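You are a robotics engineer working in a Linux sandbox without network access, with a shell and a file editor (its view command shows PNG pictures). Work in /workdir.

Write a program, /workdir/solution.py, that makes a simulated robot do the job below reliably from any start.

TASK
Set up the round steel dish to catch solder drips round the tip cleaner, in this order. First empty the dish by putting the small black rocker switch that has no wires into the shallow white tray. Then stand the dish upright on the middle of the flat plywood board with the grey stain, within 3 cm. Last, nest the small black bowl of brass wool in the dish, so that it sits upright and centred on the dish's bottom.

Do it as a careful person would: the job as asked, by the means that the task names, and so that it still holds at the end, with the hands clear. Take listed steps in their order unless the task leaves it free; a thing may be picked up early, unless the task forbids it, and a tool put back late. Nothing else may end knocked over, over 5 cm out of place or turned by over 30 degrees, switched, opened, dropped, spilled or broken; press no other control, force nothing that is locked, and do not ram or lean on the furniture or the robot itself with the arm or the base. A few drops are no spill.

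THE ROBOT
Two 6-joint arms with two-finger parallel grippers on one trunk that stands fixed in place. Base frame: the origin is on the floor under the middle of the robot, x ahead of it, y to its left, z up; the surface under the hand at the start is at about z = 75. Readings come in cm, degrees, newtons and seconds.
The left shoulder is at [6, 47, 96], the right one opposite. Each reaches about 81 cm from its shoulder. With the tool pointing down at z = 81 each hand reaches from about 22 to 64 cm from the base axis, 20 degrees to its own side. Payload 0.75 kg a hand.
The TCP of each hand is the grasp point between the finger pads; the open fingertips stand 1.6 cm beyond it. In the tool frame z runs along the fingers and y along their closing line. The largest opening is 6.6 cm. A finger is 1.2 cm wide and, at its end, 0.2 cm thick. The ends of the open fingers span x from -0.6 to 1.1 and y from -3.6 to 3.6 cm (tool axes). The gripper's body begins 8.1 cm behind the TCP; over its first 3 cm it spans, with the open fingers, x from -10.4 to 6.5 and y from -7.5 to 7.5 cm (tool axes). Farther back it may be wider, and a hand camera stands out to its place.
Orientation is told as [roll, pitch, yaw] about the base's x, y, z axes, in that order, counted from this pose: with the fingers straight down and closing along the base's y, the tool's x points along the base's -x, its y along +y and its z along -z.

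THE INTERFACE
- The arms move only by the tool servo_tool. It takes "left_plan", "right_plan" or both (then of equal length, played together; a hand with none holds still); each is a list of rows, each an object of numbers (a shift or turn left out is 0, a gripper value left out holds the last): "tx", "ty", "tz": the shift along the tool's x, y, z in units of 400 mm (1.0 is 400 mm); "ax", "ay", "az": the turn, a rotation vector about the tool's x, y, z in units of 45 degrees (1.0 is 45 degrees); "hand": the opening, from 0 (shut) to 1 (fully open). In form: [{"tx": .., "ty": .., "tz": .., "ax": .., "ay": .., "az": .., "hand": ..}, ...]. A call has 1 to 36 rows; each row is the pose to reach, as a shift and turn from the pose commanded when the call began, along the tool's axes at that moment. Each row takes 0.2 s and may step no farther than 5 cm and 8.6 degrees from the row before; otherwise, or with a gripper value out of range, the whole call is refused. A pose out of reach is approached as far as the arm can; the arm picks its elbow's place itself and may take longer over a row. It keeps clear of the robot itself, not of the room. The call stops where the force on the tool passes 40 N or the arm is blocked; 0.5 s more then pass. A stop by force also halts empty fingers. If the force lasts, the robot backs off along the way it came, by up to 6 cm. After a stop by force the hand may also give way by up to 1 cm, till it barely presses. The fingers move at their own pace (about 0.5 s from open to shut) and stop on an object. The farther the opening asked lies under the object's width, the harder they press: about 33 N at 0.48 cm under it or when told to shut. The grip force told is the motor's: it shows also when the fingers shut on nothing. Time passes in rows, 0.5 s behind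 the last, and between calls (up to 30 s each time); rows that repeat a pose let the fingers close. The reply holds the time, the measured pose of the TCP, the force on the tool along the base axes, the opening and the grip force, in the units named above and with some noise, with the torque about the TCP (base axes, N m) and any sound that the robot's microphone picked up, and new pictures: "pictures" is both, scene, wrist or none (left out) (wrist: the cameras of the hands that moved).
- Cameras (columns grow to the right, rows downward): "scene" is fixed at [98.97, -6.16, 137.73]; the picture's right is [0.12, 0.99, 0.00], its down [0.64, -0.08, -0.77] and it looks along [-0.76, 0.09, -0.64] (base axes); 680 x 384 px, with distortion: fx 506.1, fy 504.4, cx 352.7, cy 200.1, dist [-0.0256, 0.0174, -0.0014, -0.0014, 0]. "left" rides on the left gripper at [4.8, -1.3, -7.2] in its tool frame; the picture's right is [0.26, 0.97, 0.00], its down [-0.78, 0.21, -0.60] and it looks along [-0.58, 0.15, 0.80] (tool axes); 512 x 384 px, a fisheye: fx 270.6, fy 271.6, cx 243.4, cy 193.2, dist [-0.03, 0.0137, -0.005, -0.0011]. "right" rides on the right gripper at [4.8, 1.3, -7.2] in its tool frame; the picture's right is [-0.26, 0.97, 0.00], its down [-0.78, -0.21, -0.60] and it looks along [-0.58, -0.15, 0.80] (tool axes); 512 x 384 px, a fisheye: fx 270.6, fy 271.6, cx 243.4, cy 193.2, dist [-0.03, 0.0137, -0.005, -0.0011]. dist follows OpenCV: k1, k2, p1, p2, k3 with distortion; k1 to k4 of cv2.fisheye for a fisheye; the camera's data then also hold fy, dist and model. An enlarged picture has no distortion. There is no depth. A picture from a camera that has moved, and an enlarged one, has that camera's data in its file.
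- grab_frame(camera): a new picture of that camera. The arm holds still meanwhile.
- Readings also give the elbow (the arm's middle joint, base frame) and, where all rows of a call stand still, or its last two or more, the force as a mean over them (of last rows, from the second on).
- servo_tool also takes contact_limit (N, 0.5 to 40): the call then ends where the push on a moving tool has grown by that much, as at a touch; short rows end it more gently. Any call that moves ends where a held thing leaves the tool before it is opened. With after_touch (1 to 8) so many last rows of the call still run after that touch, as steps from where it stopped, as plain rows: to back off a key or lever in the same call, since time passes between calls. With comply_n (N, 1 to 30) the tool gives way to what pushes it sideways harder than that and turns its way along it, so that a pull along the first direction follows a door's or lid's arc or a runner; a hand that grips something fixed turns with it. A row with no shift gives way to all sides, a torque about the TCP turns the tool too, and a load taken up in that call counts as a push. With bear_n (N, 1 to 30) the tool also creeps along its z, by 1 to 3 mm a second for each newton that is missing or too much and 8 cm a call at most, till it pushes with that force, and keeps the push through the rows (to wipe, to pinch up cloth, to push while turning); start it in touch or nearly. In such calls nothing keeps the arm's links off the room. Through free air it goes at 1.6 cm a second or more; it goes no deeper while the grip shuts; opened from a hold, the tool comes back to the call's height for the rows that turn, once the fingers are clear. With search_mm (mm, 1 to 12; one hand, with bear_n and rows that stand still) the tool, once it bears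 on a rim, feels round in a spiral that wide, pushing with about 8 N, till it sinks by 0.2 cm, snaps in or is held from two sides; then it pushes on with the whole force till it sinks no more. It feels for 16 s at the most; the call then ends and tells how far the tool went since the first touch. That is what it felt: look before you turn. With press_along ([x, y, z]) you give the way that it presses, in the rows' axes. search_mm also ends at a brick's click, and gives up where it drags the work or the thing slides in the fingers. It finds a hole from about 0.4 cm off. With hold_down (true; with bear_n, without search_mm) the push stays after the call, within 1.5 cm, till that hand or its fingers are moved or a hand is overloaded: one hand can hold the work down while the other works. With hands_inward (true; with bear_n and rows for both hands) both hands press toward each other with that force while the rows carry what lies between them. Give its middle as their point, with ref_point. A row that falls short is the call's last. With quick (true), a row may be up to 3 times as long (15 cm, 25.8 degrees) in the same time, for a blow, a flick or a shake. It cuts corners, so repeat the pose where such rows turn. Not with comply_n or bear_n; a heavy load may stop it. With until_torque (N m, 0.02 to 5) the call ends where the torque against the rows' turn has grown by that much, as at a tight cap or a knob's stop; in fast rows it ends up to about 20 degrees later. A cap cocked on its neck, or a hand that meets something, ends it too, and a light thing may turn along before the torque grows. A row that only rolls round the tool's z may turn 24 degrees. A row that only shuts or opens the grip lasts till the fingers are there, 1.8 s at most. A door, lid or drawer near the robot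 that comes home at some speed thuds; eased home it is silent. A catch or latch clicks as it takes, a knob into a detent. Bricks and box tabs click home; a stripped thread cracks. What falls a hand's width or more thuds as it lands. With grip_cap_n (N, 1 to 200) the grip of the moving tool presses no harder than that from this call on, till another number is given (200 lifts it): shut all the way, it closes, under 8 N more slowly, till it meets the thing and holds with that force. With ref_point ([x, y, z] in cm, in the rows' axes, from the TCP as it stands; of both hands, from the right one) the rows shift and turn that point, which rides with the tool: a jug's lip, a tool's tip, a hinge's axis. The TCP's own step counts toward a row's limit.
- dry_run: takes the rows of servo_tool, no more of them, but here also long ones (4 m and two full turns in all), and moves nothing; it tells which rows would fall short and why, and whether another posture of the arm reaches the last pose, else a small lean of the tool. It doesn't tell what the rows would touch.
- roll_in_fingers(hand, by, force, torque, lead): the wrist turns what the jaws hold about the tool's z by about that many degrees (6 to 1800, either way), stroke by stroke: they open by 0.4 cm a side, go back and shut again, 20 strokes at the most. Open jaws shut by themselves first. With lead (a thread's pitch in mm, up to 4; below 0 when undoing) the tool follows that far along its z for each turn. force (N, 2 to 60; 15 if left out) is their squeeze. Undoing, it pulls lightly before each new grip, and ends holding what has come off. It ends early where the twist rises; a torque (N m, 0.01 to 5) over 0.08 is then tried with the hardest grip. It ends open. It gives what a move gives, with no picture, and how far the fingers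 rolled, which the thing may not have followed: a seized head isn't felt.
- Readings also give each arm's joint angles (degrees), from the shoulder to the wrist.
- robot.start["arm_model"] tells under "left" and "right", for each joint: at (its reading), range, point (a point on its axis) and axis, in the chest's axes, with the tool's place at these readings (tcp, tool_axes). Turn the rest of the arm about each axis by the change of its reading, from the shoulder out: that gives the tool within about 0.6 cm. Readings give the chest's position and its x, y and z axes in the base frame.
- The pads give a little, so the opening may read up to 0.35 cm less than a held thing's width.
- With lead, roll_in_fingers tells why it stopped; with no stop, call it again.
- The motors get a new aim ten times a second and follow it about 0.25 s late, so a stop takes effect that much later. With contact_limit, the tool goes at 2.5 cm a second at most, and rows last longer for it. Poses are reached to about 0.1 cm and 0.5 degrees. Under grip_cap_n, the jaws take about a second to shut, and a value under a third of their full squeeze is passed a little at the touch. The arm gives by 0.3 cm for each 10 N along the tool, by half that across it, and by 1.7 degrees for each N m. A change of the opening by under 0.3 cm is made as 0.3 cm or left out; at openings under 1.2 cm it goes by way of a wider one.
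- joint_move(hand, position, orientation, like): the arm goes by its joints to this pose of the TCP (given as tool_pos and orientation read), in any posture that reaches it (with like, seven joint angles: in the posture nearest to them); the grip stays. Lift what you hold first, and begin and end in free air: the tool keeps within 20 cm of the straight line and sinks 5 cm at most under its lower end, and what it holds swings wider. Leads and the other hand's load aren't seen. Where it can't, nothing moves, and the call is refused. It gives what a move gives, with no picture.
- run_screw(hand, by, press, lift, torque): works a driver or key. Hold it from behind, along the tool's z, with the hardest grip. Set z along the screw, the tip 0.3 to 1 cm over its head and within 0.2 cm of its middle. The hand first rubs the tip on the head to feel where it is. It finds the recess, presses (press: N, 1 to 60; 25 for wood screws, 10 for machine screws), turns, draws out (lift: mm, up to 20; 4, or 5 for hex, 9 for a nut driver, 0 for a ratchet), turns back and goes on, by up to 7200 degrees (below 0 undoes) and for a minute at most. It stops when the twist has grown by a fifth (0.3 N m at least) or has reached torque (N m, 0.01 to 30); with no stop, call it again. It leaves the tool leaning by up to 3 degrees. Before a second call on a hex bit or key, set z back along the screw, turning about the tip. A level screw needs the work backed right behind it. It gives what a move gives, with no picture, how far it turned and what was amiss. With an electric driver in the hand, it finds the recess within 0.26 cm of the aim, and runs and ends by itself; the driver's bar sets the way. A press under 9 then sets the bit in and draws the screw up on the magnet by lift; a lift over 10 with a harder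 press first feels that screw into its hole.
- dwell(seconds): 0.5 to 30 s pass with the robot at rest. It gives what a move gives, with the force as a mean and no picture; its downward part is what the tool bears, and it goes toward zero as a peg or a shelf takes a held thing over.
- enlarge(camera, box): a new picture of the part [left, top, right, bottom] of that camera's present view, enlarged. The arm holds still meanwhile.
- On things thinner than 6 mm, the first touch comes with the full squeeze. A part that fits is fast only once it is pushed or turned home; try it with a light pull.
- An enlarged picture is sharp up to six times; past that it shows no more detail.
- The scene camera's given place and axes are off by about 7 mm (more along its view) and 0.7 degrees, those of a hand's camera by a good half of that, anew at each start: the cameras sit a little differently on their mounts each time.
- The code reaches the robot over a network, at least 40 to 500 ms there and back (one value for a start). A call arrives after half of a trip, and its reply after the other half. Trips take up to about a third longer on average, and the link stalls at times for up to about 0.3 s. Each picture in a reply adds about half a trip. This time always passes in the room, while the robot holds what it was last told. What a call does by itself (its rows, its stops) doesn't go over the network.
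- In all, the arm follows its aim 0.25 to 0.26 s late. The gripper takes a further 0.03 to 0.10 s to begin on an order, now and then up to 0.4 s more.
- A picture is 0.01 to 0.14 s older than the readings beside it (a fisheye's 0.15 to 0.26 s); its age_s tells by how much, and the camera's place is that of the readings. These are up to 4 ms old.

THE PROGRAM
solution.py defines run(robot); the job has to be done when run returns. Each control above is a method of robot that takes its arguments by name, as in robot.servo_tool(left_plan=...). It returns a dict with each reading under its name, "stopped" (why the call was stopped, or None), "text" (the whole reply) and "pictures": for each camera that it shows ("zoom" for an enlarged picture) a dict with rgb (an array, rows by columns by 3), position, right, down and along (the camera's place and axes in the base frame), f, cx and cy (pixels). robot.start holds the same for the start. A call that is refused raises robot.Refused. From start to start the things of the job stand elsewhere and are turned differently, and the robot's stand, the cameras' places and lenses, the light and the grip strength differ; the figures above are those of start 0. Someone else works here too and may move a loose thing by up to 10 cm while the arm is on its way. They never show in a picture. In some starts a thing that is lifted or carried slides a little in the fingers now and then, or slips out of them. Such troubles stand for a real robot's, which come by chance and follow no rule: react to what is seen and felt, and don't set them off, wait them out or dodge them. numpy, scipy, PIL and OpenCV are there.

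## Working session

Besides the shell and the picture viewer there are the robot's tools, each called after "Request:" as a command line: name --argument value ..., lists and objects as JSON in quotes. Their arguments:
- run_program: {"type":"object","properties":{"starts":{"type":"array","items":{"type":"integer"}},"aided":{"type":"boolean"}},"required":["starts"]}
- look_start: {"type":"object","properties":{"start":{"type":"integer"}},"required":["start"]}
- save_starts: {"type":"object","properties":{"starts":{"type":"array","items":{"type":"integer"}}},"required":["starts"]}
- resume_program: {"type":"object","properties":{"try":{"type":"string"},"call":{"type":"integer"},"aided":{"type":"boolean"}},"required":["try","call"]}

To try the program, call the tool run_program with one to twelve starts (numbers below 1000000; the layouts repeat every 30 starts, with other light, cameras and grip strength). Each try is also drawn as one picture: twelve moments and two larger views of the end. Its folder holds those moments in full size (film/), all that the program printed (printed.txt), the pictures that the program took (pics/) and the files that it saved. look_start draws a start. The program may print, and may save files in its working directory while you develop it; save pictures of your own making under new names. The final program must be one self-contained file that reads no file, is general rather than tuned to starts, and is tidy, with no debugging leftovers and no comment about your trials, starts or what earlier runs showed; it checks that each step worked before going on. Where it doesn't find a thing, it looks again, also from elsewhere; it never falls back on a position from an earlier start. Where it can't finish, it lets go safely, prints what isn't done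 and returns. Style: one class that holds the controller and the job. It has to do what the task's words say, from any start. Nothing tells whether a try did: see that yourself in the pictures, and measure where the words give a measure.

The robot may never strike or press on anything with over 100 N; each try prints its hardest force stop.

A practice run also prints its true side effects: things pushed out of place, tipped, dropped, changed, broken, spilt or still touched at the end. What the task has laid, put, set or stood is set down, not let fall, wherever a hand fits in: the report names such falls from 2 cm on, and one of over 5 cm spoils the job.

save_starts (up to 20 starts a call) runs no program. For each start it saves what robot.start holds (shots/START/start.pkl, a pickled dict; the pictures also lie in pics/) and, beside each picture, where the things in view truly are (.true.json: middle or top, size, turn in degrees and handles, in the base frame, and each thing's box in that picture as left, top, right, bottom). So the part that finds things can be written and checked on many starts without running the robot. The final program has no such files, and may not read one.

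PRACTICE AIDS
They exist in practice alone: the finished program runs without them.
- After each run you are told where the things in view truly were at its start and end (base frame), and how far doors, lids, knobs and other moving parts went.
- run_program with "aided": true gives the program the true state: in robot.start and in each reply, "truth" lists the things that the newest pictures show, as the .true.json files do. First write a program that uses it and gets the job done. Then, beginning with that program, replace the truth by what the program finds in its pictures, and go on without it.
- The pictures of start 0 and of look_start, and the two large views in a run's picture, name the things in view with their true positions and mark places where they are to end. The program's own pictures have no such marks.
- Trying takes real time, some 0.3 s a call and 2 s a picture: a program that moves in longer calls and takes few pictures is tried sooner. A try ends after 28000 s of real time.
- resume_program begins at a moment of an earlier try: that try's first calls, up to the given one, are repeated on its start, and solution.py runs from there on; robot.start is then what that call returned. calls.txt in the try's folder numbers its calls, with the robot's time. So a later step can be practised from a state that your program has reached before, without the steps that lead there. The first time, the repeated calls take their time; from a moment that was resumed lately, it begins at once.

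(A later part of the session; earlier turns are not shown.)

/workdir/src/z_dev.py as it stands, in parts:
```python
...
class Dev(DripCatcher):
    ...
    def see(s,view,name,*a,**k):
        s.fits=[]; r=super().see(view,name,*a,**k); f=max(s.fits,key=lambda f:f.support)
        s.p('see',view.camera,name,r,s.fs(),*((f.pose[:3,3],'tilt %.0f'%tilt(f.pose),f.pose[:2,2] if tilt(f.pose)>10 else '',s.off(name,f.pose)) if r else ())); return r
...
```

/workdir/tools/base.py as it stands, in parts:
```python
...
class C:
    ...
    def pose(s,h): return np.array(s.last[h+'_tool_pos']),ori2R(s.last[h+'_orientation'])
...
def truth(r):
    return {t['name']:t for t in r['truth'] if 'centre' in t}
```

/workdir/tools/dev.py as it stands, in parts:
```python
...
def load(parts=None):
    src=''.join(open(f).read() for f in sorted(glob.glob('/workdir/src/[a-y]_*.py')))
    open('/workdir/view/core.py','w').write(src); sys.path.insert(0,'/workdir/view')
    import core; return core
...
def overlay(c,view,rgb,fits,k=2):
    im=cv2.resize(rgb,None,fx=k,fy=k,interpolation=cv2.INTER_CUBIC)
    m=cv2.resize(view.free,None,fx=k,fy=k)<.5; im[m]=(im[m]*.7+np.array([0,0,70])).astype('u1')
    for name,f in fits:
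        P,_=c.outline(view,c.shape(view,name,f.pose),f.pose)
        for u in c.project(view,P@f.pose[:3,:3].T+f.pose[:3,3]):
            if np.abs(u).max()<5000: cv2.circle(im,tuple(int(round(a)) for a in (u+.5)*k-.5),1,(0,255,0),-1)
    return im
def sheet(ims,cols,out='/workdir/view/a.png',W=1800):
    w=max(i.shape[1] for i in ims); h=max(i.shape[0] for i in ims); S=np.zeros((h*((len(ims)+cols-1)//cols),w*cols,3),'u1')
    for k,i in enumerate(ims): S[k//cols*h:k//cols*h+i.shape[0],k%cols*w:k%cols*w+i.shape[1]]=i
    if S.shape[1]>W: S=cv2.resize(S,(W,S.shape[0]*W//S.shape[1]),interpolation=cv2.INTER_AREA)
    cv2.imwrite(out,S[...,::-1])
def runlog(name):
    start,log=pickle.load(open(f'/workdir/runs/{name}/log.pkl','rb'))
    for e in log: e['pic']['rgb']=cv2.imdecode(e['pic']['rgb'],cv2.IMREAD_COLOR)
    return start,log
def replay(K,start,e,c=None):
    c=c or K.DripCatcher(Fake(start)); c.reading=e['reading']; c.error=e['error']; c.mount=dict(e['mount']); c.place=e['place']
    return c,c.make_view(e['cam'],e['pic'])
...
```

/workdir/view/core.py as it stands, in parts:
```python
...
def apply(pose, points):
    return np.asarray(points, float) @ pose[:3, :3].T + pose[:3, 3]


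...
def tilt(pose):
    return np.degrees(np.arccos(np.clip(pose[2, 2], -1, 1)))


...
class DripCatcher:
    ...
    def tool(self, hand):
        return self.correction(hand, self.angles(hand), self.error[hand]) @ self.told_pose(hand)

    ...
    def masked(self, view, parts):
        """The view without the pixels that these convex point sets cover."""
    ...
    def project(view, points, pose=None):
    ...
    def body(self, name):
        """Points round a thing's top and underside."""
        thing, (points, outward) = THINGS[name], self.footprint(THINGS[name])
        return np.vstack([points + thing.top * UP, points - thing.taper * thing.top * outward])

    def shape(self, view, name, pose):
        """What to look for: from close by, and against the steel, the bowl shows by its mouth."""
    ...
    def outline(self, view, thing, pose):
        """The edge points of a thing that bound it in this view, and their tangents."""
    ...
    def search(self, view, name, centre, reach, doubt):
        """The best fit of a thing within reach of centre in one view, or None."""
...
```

```bash
cd /workdir/tools && grep -v "move \|trim True\|grip " ../runs/035_start62/dev.txt | cut -c1-190 | sed -n 62,130p; python3 w23.py 2>&1 | tail -1; cat w23.py w24.py w25.py
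```

```text
  [117|40] carry True [36.67 -0.52 80.55] err [-0.06  0.52  0.9   1.03  0.22  0.14] q [51. 47. 66. 19. 62. -0.] F [-12.3, 15.3, 2.4] w 0.2
  [118|41] hold dish 0.80/0.35 0.80/0.35 0.87/0.38 0.87/0.35 0.80/0.35 0.83/0.35 0.42/0.36 0.80/0.35 0.87/0.36 0.90/0.36 slid [-0.02 -0.35  0.56  3.23 -0.26 -1.31] tilt 2.9 off [-0.09 -0.08 
  [118|41] see left board None 0.27/0.12
  [119|42] see scene board True 1.00/0.57 [33.3  -4.28 75.  ] tilt 0  off [ 0.1   0.22 -0.  ] true tilt 0
  [125|42] touch True 0.60(0) 0.23(2) 0.23(5) -0.22(4) err [-0.15 -0.08 -0.22 -0.27  0.19 -0.14] q [52. 48. 65. 17. 62.  0.] F [3.5, -3.1, 4.0] w 0.2
   ## truth dish [33.1, -4.0, 79.6] -> [33.3, -4.2, 78.8] tilt 0
  [129|43] see left board True 0.76/0.52 [33.27 -4.34 75.  ] tilt 0  off [0.07 0.16 0.  ] true tilt 0
  [129|43] see left dish True 1.00/0.62 [33.34 -3.84 76.99] tilt 0  off [0.04 0.36 0.24] true tilt 0
  [129|43] DONE dish [0.07 0.5  1.99]
  [130|44] see scene dish True 1.00/0.61 [33.61 -4.02 76.99] tilt 0  off [0.31 0.18 0.24] true tilt 0
  [131|45] see scene bowl True 0.90/1.00 [51.96 -6.8  75.  ] tilt 0  off [0.06 0.3  0.  ] true tilt 0
  [131|45] PLAN bowl right q 0 lean 12 strain 0.7 gap 1.50 1.2s
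  [134|46] see right bowl True 0.93/1.00 [51.91 -6.81 75.17] tilt 0  off [0.01 0.29 0.17] true tilt 0
  [138|47] see right bowl True 1.00/1.00 [51.85 -6.82 75.19] tilt 0  off [-0.05  0.28  0.19] true tilt 0
  [140|48] see right bowl True 0.99/1.00 [51.86 -6.78 75.18] tilt 0  off [-0.04  0.32  0.18] true tilt 0
  [144|49] see right bowl True 1.00/0.79 [51.84 -6.8  75.17] tilt 0  off [-0.06  0.3   0.17] true tilt 0
  [146|49] carry True [51.82 -6.72 78.13] err [-0.16 -0.09  1.89 -0.13  0.3   0.08] q [42. 56. 51. -2. 62. -3.] F [1.9, 2.0, -9.9] w 6.08
  [147|50] hold bowl 1.00/0.75 slid [-0.01 -0.08  0.05  0.5  -0.61 -0.22] tilt 0.4 off [-0.1   0.31  0.11] true tilt 0
  [147|50] see right dish None 0.00/0.00
  [148|51] see scene dish True 0.69/0.28 0.69/0.28 0.69/0.28 0.45/0.78 0.65/0.71 [33.65 -3.92 76.99] tilt 0  off [0.35 0.28 0.24] true tilt 0
  [156|51] touch True 0.54(2) 0.29(2) 0.13(4) 0.13(7) 0.10(9) err [ 0.09  0.03  0.1   0.19 -0.17 -0.24] q [42. 58. 49. -2. 61.  3.] F [-13.8, -11.8, 9.2] w 6.05
   ## truth bowl [51.7, -7.2, 78.3] -> [52.1, -7.3, 76.4] tilt 0
  [160|52] see right bowl True 0.96/1.00 [52.09 -7.02 75.17] tilt 0  off [-0.01  0.28  0.17] true tilt 0
  [161|53] see scene board True 0.94/0.38 [33.33 -4.33 75.  ] tilt 0  off [0.13 0.17 0.  ] true tilt 0
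  [162|54] see scene dish True 0.66/0.69 [24.89  8.97 75.09] tilt 17 [-0.19 -0.23] off [-8.8  12.7  -1.75] true tilt 0
  [162|54] PLAN dish left q 0 lean 9 strain 0.0 gap 2.92 0.7s
  [165|55] see left dish False 0.05/0.57 0.45/0.58 0.53/0.60
  [166|56] see scene board True 0.95/1.00 [33.32 -4.3  75.  ] tilt 0  off [ 0.12  0.2  -0.  ] true tilt 0
  [168|57] see left dish False 0.12/0.83 0.39/1.00 0.51/1.00
  [171|58] see right dish False 0.16/0.79 0.60/1.00 0.69/0.97
  [173|59] see scene dish None 0.62/0.69 0.45/0.78 0.58/0.72 0.45/0.78 0.58/0.72
  [175|60] see left dish None 0.31/0.21 0.42/0.35 0.49/0.35 0.36/0.89 0.62/0.94
  [178|61] see right dish False 0.00/0.33 0.46/1.00 0.51/1.00
  [180|62] see scene dish True 0.68/0.69 [24.85  8.93 75.09] tilt 17 [-0.19 -0.23] off [-8.83 12.67 -1.75] true tilt 0
  [180|62] PLAN dish left q 0 lean 9 strain 0.0 gap 2.92 0.7s
  [182|63] see left dish False 0.02/0.56 0.56/0.57 0.52/0.58
  [183|64] see scene board True 0.95/1.00 [33.32 -4.3  75.  ] tilt 0  off [ 0.12  0.2  -0.  ] true tilt 0
  [185|65] see left dish False 0.12/0.83 0.40/1.00 0.53/1.00
  [188|66] see right dish False 0.02/0.72 0.60/1.00 0.70/0.96
  [190|67] see scene dish None 0.61/0.71 0.44/0.75 0.58/0.74 0.44/0.75 0.58/0.74
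  [192|68] see left dish None 0.28/0.19 0.42/0.33 0.49/0.38 0.39/0.86 0.52/0.86
  [195|69] see right dish False 0.00/0.33 0.53/1.00 0.54/0.99
  [197|70] see scene dish True 0.68/0.69 [24.85  8.93 75.09] tilt 17 [-0.19 -0.23] off [-8.83 12.67 -1.75] true tilt 0
  [197|70] PLAN dish left q 0 lean 9 strain 0.0 gap 2.92 0.7s
  [199|71] see left dish False 0.05/0.57 0.51/0.57 0.49/0.57
  [200|72] see scene board True 0.95/1.00 [33.32 -4.3  75.  ] tilt 0  off [ 0.12  0.2  -0.  ] true tilt 0
  [202|73] see left dish False 0.12/0.83 0.39/1.00 0.46/1.00
  [205|74] see right dish False 0.14/0.82 0.57/1.00 0.71/0.97
  [207|75] see scene dish True 0.60/0.69 0.37/0.78 0.67/0.72 [24.83  8.86 75.03] tilt 16 [-0.18 -0.21] off [-8.83 12.64 -1.8 ] true tilt 0
  [207|75] PLAN dish left q 0 lean 9 strain 0.0 gap 2.92 0.7s
  [209|76] see left dish False 0.02/0.56 0.45/0.56 0.51/0.60
  [210|77] see scene board True 0.95/1.00 [33.32 -4.3  75.  ] tilt 0  off [ 0.12  0.2  -0.  ] true tilt 0
  [212|78] see left dish False 0.13/0.83 0.44/1.00 0.53/1.00
  [215|79] see right dish False 0.22/0.81 0.57/1.00 0.66/0.99
  [217|80] see scene dish None 0.61/0.71 0.44/0.75 0.58/0.72 0.44/0.75 0.58/0.72
  [219|81] see left dish None 0.28/0.18 0.49/0.35 0.45/0.35 0.41/0.88 0.51/0.88
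  [222|82] see right dish False 0.00/0.31 0.50/1.00 0.52/0.96
  [224|83] see scene dish True 0.70/0.69 [24.85  8.94 75.09] tilt 17 [-0.19 -0.23] off [-8.83 12.67 -1.75] true tilt 0
  [224|83] PLAN dish left q 0 lean 9 strain 0.0 gap 2.92 0.7s
  [226|84] see left dish False 0.02/0.56 0.45/0.56 0.54/0.57
  [227|85] see scene board True 0.95/1.00 [33.32 -4.3  75.  ] tilt 0  off [ 0.12  0.2  -0.  ] true tilt 0
  [229|86] see left dish False 0.12/0.83 0.33/0.97 0.53/1.00
  [232|87] see right dish True 0.26/0.81 0.56/1.00 0.74/0.96 [33.52 19.41 74.89] tilt 12 [0.15 0.14] off [ 0.54 23.91 -1.9 ] true tilt 0
  [232|87] PLAN dish left q 0 lean 1 strain 0.0 gap 1.56 0.6s
  [235|88] see left tray True 1.00/0.91 [35.97 22.33 75.02] tilt 0  off [-0.03  0.23  0.02] true tilt 0
  [235|88] see left dish True 0.25/0.83 0.35/0.79 0.63/0.83 [34.25 21.95 74.2 ] tilt 18 [ 0.31 -0.02] off [ 1.59 26.12 -2.65] true tilt 0
  [236|89] see scene board True 0.95/1.00 [33.32 -4.3  75.  ] tilt 0  off [ 0.11  0.2  -0.  ] true tilt 0
  [238|90] see left dish True 0.71/0.90 [34.34 22.38 73.75] tilt 23 [0.39 0.07] off [ 1.84 26.73 -3.16] true tilt 0
  [238|90] PLAN dish left q 0 lean 12 strain 0.1 gap 0.49 0.5s
ValueError: max() iterable argument is empty
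from dev import *
K=load(); ims=[]
for a in sys.argv[1:]:
    run,i=a.split(':'); start,log=runlog(run); e=log[int(i)]; c,v=replay(K,start,e); P=c.place['dish']
    f=c.fit_thing(v,'dish',P,(.5,.5,.02,.05,.05,4)); g=c.fit_thing(v,'dish',P,(2,2,1,15,15,10),(1.2,.6,.3,.15))
    print(a,P[:3,3],f.support,f.seen,f.pose[:3,3],'|',g.support,g.pose[:3,3],'misfit px',(c.misfit(f.trace,f.pose)*f.trace.noise)[::3].round(1),'noise',f.trace.noise)
    u=c.project(v,P[:3,3]+2*K.UP); r=int(8*v.focal[0]/np.linalg.norm(v.pose[:3,3]-P[:3,3])); x,y=max(int(u[0])-r,0),max(int(u[1])-r,0); k=4
    L=np.clip((v.looks['grey']+.1)/.8*255,0,255).astype('u1')
    for im in (overlay(c,v,e['pic']['rgb'],[('dish',f)],k),overlay(c,v,np.dstack([L]*3),[('dish',f)],k),overlay(c,v,e['pic']['rgb'],[('dish',g)],k)):
        ims.append(cv2.resize(im[k*y:k*(y+2*r),k*x:k*(x+2*r)],(560,560)))
sheet(ims,3)
from dev import *
K=load()
runs=sorted(glob.glob('/workdir/runs/01[34]_*')+glob.glob('/workdir/runs/03[23]_*'))[int(sys.argv[1])::2]
out=[]
for run in runs:
    run=run.split('/')[-1]; start,log=runlog(run)
    for i,e in enumerate(log):
        if i<11 or 'dish' not in e['truth'] or 'dish' not in e['place']: continue
        if e['cam']!='scene' and i%3: continue
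        if any(n=='dish' for n,g in e['held'].values()): continue
        c,v=replay(K,start,e); c.held=e['held']
        v=c.masked(v,[K.apply(c.tool(h)@np.linalg.inv(g),c.body(n)) for h,(n,g) in c.held.items()])
        for name in ('dish','tray'):
            if name not in e['truth'] or name not in c.place: continue
            P=c.place[name]
            if np.linalg.norm(P[:2,3]-e['truth'][name]['centre'][:2])>1.3: continue
            close=np.linalg.norm(v.pose[:3,3]-P[:3,3])<30
            f=c.fit_thing(v,name,P,(.5,.5,.5 if close and name=='dish' else .02,.05,.05,4))
            g=c.fit_thing(v,name,K.frame([2.5,1.5,0])@P,(.5,.5,.5 if close and name=='dish' else .02,.05,.05,4))
            if f.seen>.28: out.append((run,i,name,'scene' if e['cam']=='scene' else 'close' if close else 'far',f.support,f.seen,g.support if np.linalg.norm((g.pose-f.pose)[:3,3])>1 else 0,g.seen))
pickle.dump(out,open('/workdir/view/w24_%s.pkl'%sys.argv[1],'wb'))
import pickle,numpy as np
o=sum([pickle.load(open('/workdir/view/w24_%d.pkl'%i,'rb')) for i in (0,1)],[])
for name in('dish','tray'):
  for cam in('scene','far','close'):
    r=[x for x in o if x[2:4]==(name,cam)]
    if r: print(name,cam,len(r),'support',np.percentile([x[4] for x in r],[0,2,10,50]).round(2),'wrong',np.percentile([x[6] for x in r if x[7]>.28],[50,90,98,100]).round(2),[(x[0],x[1],round(x[4],2),round(x[5],2)) for x in r if x[4]<.72][:8])
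```

```bash
cd /workdir/tools && cat > w27.py <<'EOF'
from dev import *
K=load(); ims=[]
for a in sys.argv[1:]:
    run,i,name=a.split(':'); start,log=runlog(run); e=log[int(i)]; c,v=replay(K,start,e); c.held=e['held']; c.place=dict(c.place)
    fits=[]; ft=c.fit_thing
    def spy(*a,**k):
        f=ft(*a,**k); fits.append(f); return f
    c.fit_thing=spy; r=c.see(v,name)
    print(a,r,[(f.pose[:3,3].round(1),round(K.tilt(f.pose)),round(f.support,2),round(f.seen,2)) for f in fits],e['truth'].get(name,{}).get('centre'))
    im=overlay(c,v,e['pic']['rgb'],[(name,f) for f in (fits[0],fits[-1])],2); ims.append(cv2.resize(im,(900,900*im.shape[0]//im.shape[1])))
sheet(ims,2)
EOF
python3 w27.py 035_start62:51:dish 035_start62:54:dish 035_start62:58:dish 035_start62:87:dish
```

```text
035_start62:51:dish True [(array([33.7, -3.9, 77. ]), 0, np.float64(0.69), np.float64(0.28)), (array([33.5, -3.9, 76.8]), 0, np.float64(0.69), np.float64(0.28)), (array([33.6, -3.8, 76.8]), 2, np.float64(0.69), np.float64(0.28)), (array([24.9,  8. , 75. ]), 0, np.float64(0.45), np.float64(0.78)), (array([24.8,  8.9, 75.1]), 17, np.float64(0.65), np.float64(0.71))] [33.3, -4.2, 78.8]
035_start62:54:dish True [(array([24.9,  9. , 75.1]), 17, np.float64(0.66), np.float64(0.69))] [33.3, -4.2, 78.8]
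035_start62:58:dish False [(array([24.2,  8.5, 75. ]), 19, np.float64(0.16), np.float64(0.79)), (array([33.3, 19.2, 75.1]), 0, np.float64(0.6), np.float64(1.0)), (array([33.5, 19.4, 74.9]), 11, np.float64(0.69), np.float64(0.97))] [33.3, -4.2, 78.8]
035_start62:87:dish True [(array([24. ,  8.7, 75.3]), 19, np.float64(0.26), np.float64(0.81)), (array([33.2, 19.2, 75.1]), 0, np.float64(0.56), np.float64(1.0)), (array([33.5, 19.4, 74.9]), 12, np.float64(0.74), np.float64(0.96))] [33.3, -4.2, 78.8]
```

View /workdir/view/a.png

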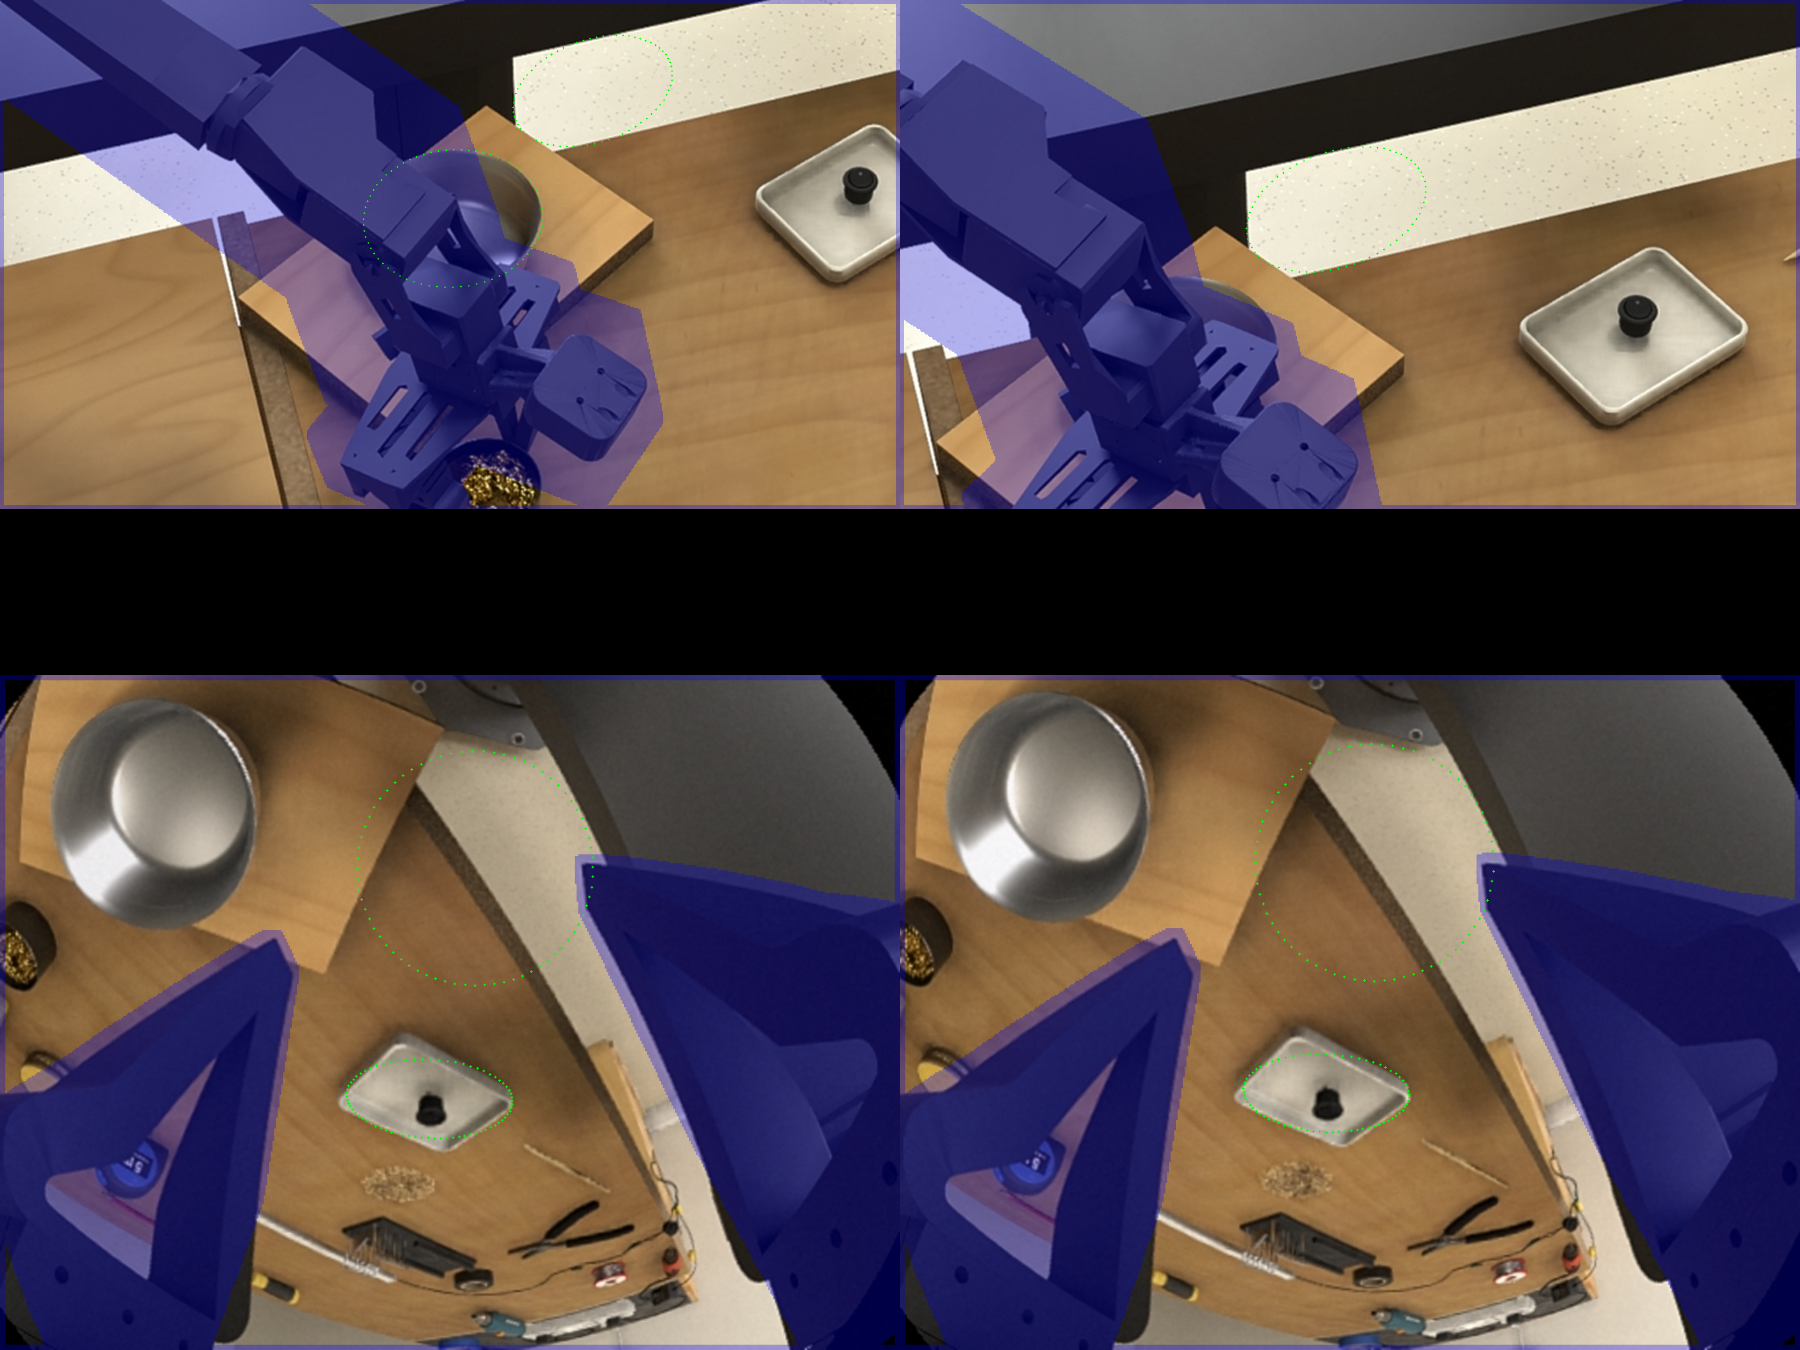

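```bash
cd /workdir/tools && cat > w28.py <<'EOF'
# support of true relocations vs. false ones (true thing masked out)
from dev import *
K=load(); part=int(sys.argv[1])
runs=sorted(glob.glob('/workdir/runs/03[235]_*'))[part::2]
out=[]; rng=np.random.default_rng(part)
for run in runs:
    run=run.split('/')[-1]; start,log=runlog(run); truth={}
    for i,e in enumerate(log[:62]):
        truth.update(e['truth'])
        if i<11 or (e['cam']!='scene' and i%4): continue
        c,v=replay(K,start,e); c.held=e['held']; c.place=dict(c.place)
        v=c.masked(v,[K.apply(c.tool(h)@np.linalg.inv(g),c.body(n)) for h,(n,g) in c.held.items()])
        ft=c.fit_thing
        for name in K.THINGS:
            if name not in truth or name not in c.place or any(n==name for n,g in e['held'].values()): continue
            P=c.place[name]
            if np.linalg.norm(P[:2,3]-truth[name]['centre'][:2])>1.3: continue
            close=np.linalg.norm(v.pose[:3,3]-P[:3,3])<30
            doubt=(2,2,.5 if close and name in('dish','bowl') else .02,.05,.05,10)
            for mode in ('true','false'):
                w=v if mode=='true' else c.masked(v,[K.apply(P,c.body(name)*[1.15,1.15,1])])
                a=rng.uniform(0,6.28); centre=P[:3,3]+(rng.uniform(0,9) if mode=='false' else rng.uniform(2,8))*np.array([np.cos(a),np.sin(a),0])
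                fits=[]
                def spy(*a,**k):
                    f=ft(*a,**k); fits.append(f); return f
                c.fit_thing=spy
                try: r=c.search(w,name,centre,12.,doubt)
                except Exception as ex: print(run,i,name,ex); continue
                if r: out.append((run,i,name,'scene' if e['cam']=='scene' else 'close' if close else 'far',mode,np.linalg.norm((r.pose-P)[:2,3]),r.support,r.seen,K.tilt(r.pose),tuple(r.pose[:2,3].round(1))))
                else: out.append((run,i,name,'scene' if e['cam']=='scene' else 'close' if close else 'far',mode,None,0,0,0,None))
    pickle.dump(out,open('/workdir/view/w28_%d.pkl'%part,'wb'))
EOF
export OMP_NUM_THREADS=1 OPENBLAS_NUM_THREADS=1; (timeout 560 python3 w28.py 0 & sleep 2; timeout 560 python3 w28.py 1; wait)
cat > w29.py <<'EOF'
import pickle,numpy as np
np.set_printoptions(linewidth=200)
o=sum([pickle.load(open('/workdir/view/w28_%d.pkl'%i,'rb')) for i in (0,1)],[])
print(len(set(x[0] for x in o)),'runs')
for name in('board','tray','dish','bowl','switch'):
  for cam in('scene','far','close'):
    r=[x for x in o if x[2:4]==(name,cam)]
    t=[x for x in r if x[5] is not None and x[5]<1.6]; f=[x for x in r if x[5] is not None and x[5]>=1.6]
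    if r: print(name,cam,'n',len(r)//2,'true',len(t),np.percentile([x[6] for x in t],[0,2,10,50]).round(2) if t else '','false',len(f),sorted([(round(float(x[6]),2),round(float(x[7]),2),int(x[8])) for x in f])[::-1][:6])
EOF
python3 w29.py
```

```text
28 runs
board scene n 439 true 300 [0.62 0.85 0.89 1.  ] false 25 [(0.97, 0.52, 0), (0.97, 0.52, 0), (0.96, 0.48, 0), (0.96, 0.48, 0), (0.93, 0.52, 0), (0.93, 0.52, 0)]
board far n 29 true 4 [0.97 0.97 0.98 1.  ] false 1 [(0.94, 0.57, 0)]
board close n 120 true 9 [0.68 0.7  0.77 0.81] false 1 [(0.63, 0.48, 0)]
tray scene n 439 true 304 [0.75 0.82 1.   1.  ] false 0 []
tray far n 54 true 5 [1. 1. 1. 1.] false 0 []
tray close n 94 true 27 [0.74 0.75 0.77 1.  ] false 1 [(0.62, 0.52, 0)]
dish scene n 377 true 274 [0.86 0.97 0.98 1.  ] false 11 [(0.93, 0.57, 34), (0.73, 0.61, 34), (0.7, 0.74, 10), (0.68, 0.57, 34), (0.66, 0.74, 11), (0.66, 0.61, 15)]
dish far n 20 true 18 [0.96 0.97 1.   1.  ] false 3 [(0.82, 0.61, 0), (0.78, 1.0, 7), (0.7, 0.51, 29)]
dish close n 126 true 77 [0.68 0.93 0.97 1.  ] false 1 [(0.74, 0.43, 0)]
bowl scene n 409 true 282 [0.62 0.69 0.77 0.89] false 0 []
bowl far n 40 true 16 [0.68 0.78 1.   1.  ] false 1 [(0.68, 0.57, 0)]
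bowl close n 93 true 49 [0.85 0.86 0.94 0.99] false 1 [(0.68, 0.43, 0)]
switch scene n 408 true 283 [0.76 0.89 0.94 1.  ] false 33 [(0.97, 0.51, 84), (0.94, 0.44, 84), (0.88, 0.47, 82), (0.87, 0.53, 85), (0.87, 0.43, 84), (0.84, 0.44, 86)]
switch far n 50 true 3 [0.92 0.92 0.93 0.97] false 11 [(0.89, 1.0, 80), (0.81, 0.44, 84), (0.79, 0.6, 85), (0.77, 0.6, 86), (0.7, 0.79, 86), (0.68, 1.0, 83)]
switch close n 92 true 54 [0.69 0.73 0.76 0.87] false 14 [(0.79, 0.67, 85), (0.74, 0.54, 77), (0.72, 0.94, 80), (0.72, 0.56, 73), (0.71, 0.57, 72), (0.71, 0.47, 81)]
```

```bash
cd /workdir/tools && cat > w30.py <<'EOF'
from dev import *
K=load(); o=sum([pickle.load(open('/workdir/view/w28_%d.pkl'%i,'rb')) for i in (0,1)],[])
ims=[]
for name,n in (('board',6),('dish',5),('switch',5)):
    f=sorted([x for x in o if x[2]==name and x[5] is not None and x[5]>=1.6],key=lambda x:-x[6]); used=set(); k=0
    for x in f:
        if (x[0],x[3]) in used or k>=n: continue
        used.add((x[0],x[3])); k+=1; print(x[:5],np.round(x[5:9],2),x[9])
        start,log=runlog(x[0]); e=log[x[1]]; c,v=replay(K,start,e); c.place=dict(c.place); P=c.place[name]
        v=c.masked(v,[K.apply(c.tool(h)@np.linalg.inv(g),c.body(n)) for h,(n,g) in e['held'].items()])
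        if x[4]=='false': v=c.masked(v,[K.apply(P,c.body(name)*[1.15,1.15,1])])
        r=c.search(v,name,np.r_[x[9],75],3.,(2,2,.02,.05,.05,10))
        im=overlay(c,v,e['pic']['rgb'],[(name,r)] if r else [],2)
        if r:
            for u in c.project(v,K.apply(r.pose,c.outline(v,c.shape(v,name,r.pose),r.pose)[0])): cv2.circle(im,tuple(int(a) for a in np.clip(u*2,-999,9999)),3,(0,255,0),-1)
        ims.append(cv2.resize(im,(450,320),interpolation=cv2.INTER_AREA))
sheet(ims,4)
EOF
python3 w30.py
```

```text
('032_start31', 44, 'board', 'scene', 'false') [5.13 0.97 0.52 0.  ] (np.float64(34.6), np.float64(-4.8))
('035_start61', 37, 'board', 'scene', 'false') [5.75 0.96 0.48 0.  ] (np.float64(34.3), np.float64(-5.3))
('032_start39', 20, 'board', 'far', 'true') [1.63 0.94 0.57 0.  ] (np.float64(37.4), np.float64(-9.9))
('032_start35', 28, 'board', 'scene', 'false') [7.16 0.8  0.45 0.  ] (np.float64(33.2), np.float64(-15.0))
('035_start46', 21, 'board', 'scene', 'false') [11.97  0.74  0.55  0.  ] (np.float64(35.0), np.float64(-5.5))
('033_start43', 45, 'board', 'scene', 'false') [13.95  0.71  0.43  0.  ] (np.float64(42.3), np.float64(6.6))
('032_start36', 41, 'dish', 'scene', 'false') [ 8.48  0.93  0.57 34.83] (np.float64(26.0), np.float64(-13.2))
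('035_start41', 20, 'dish', 'far', 'false') [18.39  0.82  0.61  0.  ] (np.float64(64.3), np.float64(-13.7))
('035_start62', 32, 'dish', 'far', 'false') [19.98  0.78  1.    7.08] (np.float64(63.5), np.float64(-6.8))
('032_start33', 20, 'dish', 'close', 'true') [4.16 0.74 0.43 0.  ] (np.float64(53.1), np.float64(-4.3))
('035_start47', 20, 'dish', 'far', 'false') [ 8.92  0.7   0.51 29.63] (np.float64(62.6), np.float64(12.1))
('035_start62', 12, 'switch', 'scene', 'false') [ 2.54  0.97  0.51 84.48] (np.float64(55.2), np.float64(9.3))
('035_start64', 12, 'switch', 'scene', 'false') [ 2.46  0.94  0.44 84.62] (np.float64(55.3), np.float64(9.0))
('032_start32', 56, 'switch', 'far', 'true') [ 2.6   0.89  1.   80.59] (np.float64(36.8), np.float64(24.7))
('035_start45', 46, 'switch', 'scene', 'false') [ 5.9   0.88  0.47 82.65] (np.float64(46.2), np.float64(15.5))
('035_start49', 12, 'switch', 'scene', 'false') [ 2.14  0.87  0.43 84.07] (np.float64(54.6), np.float64(-4.1))
```

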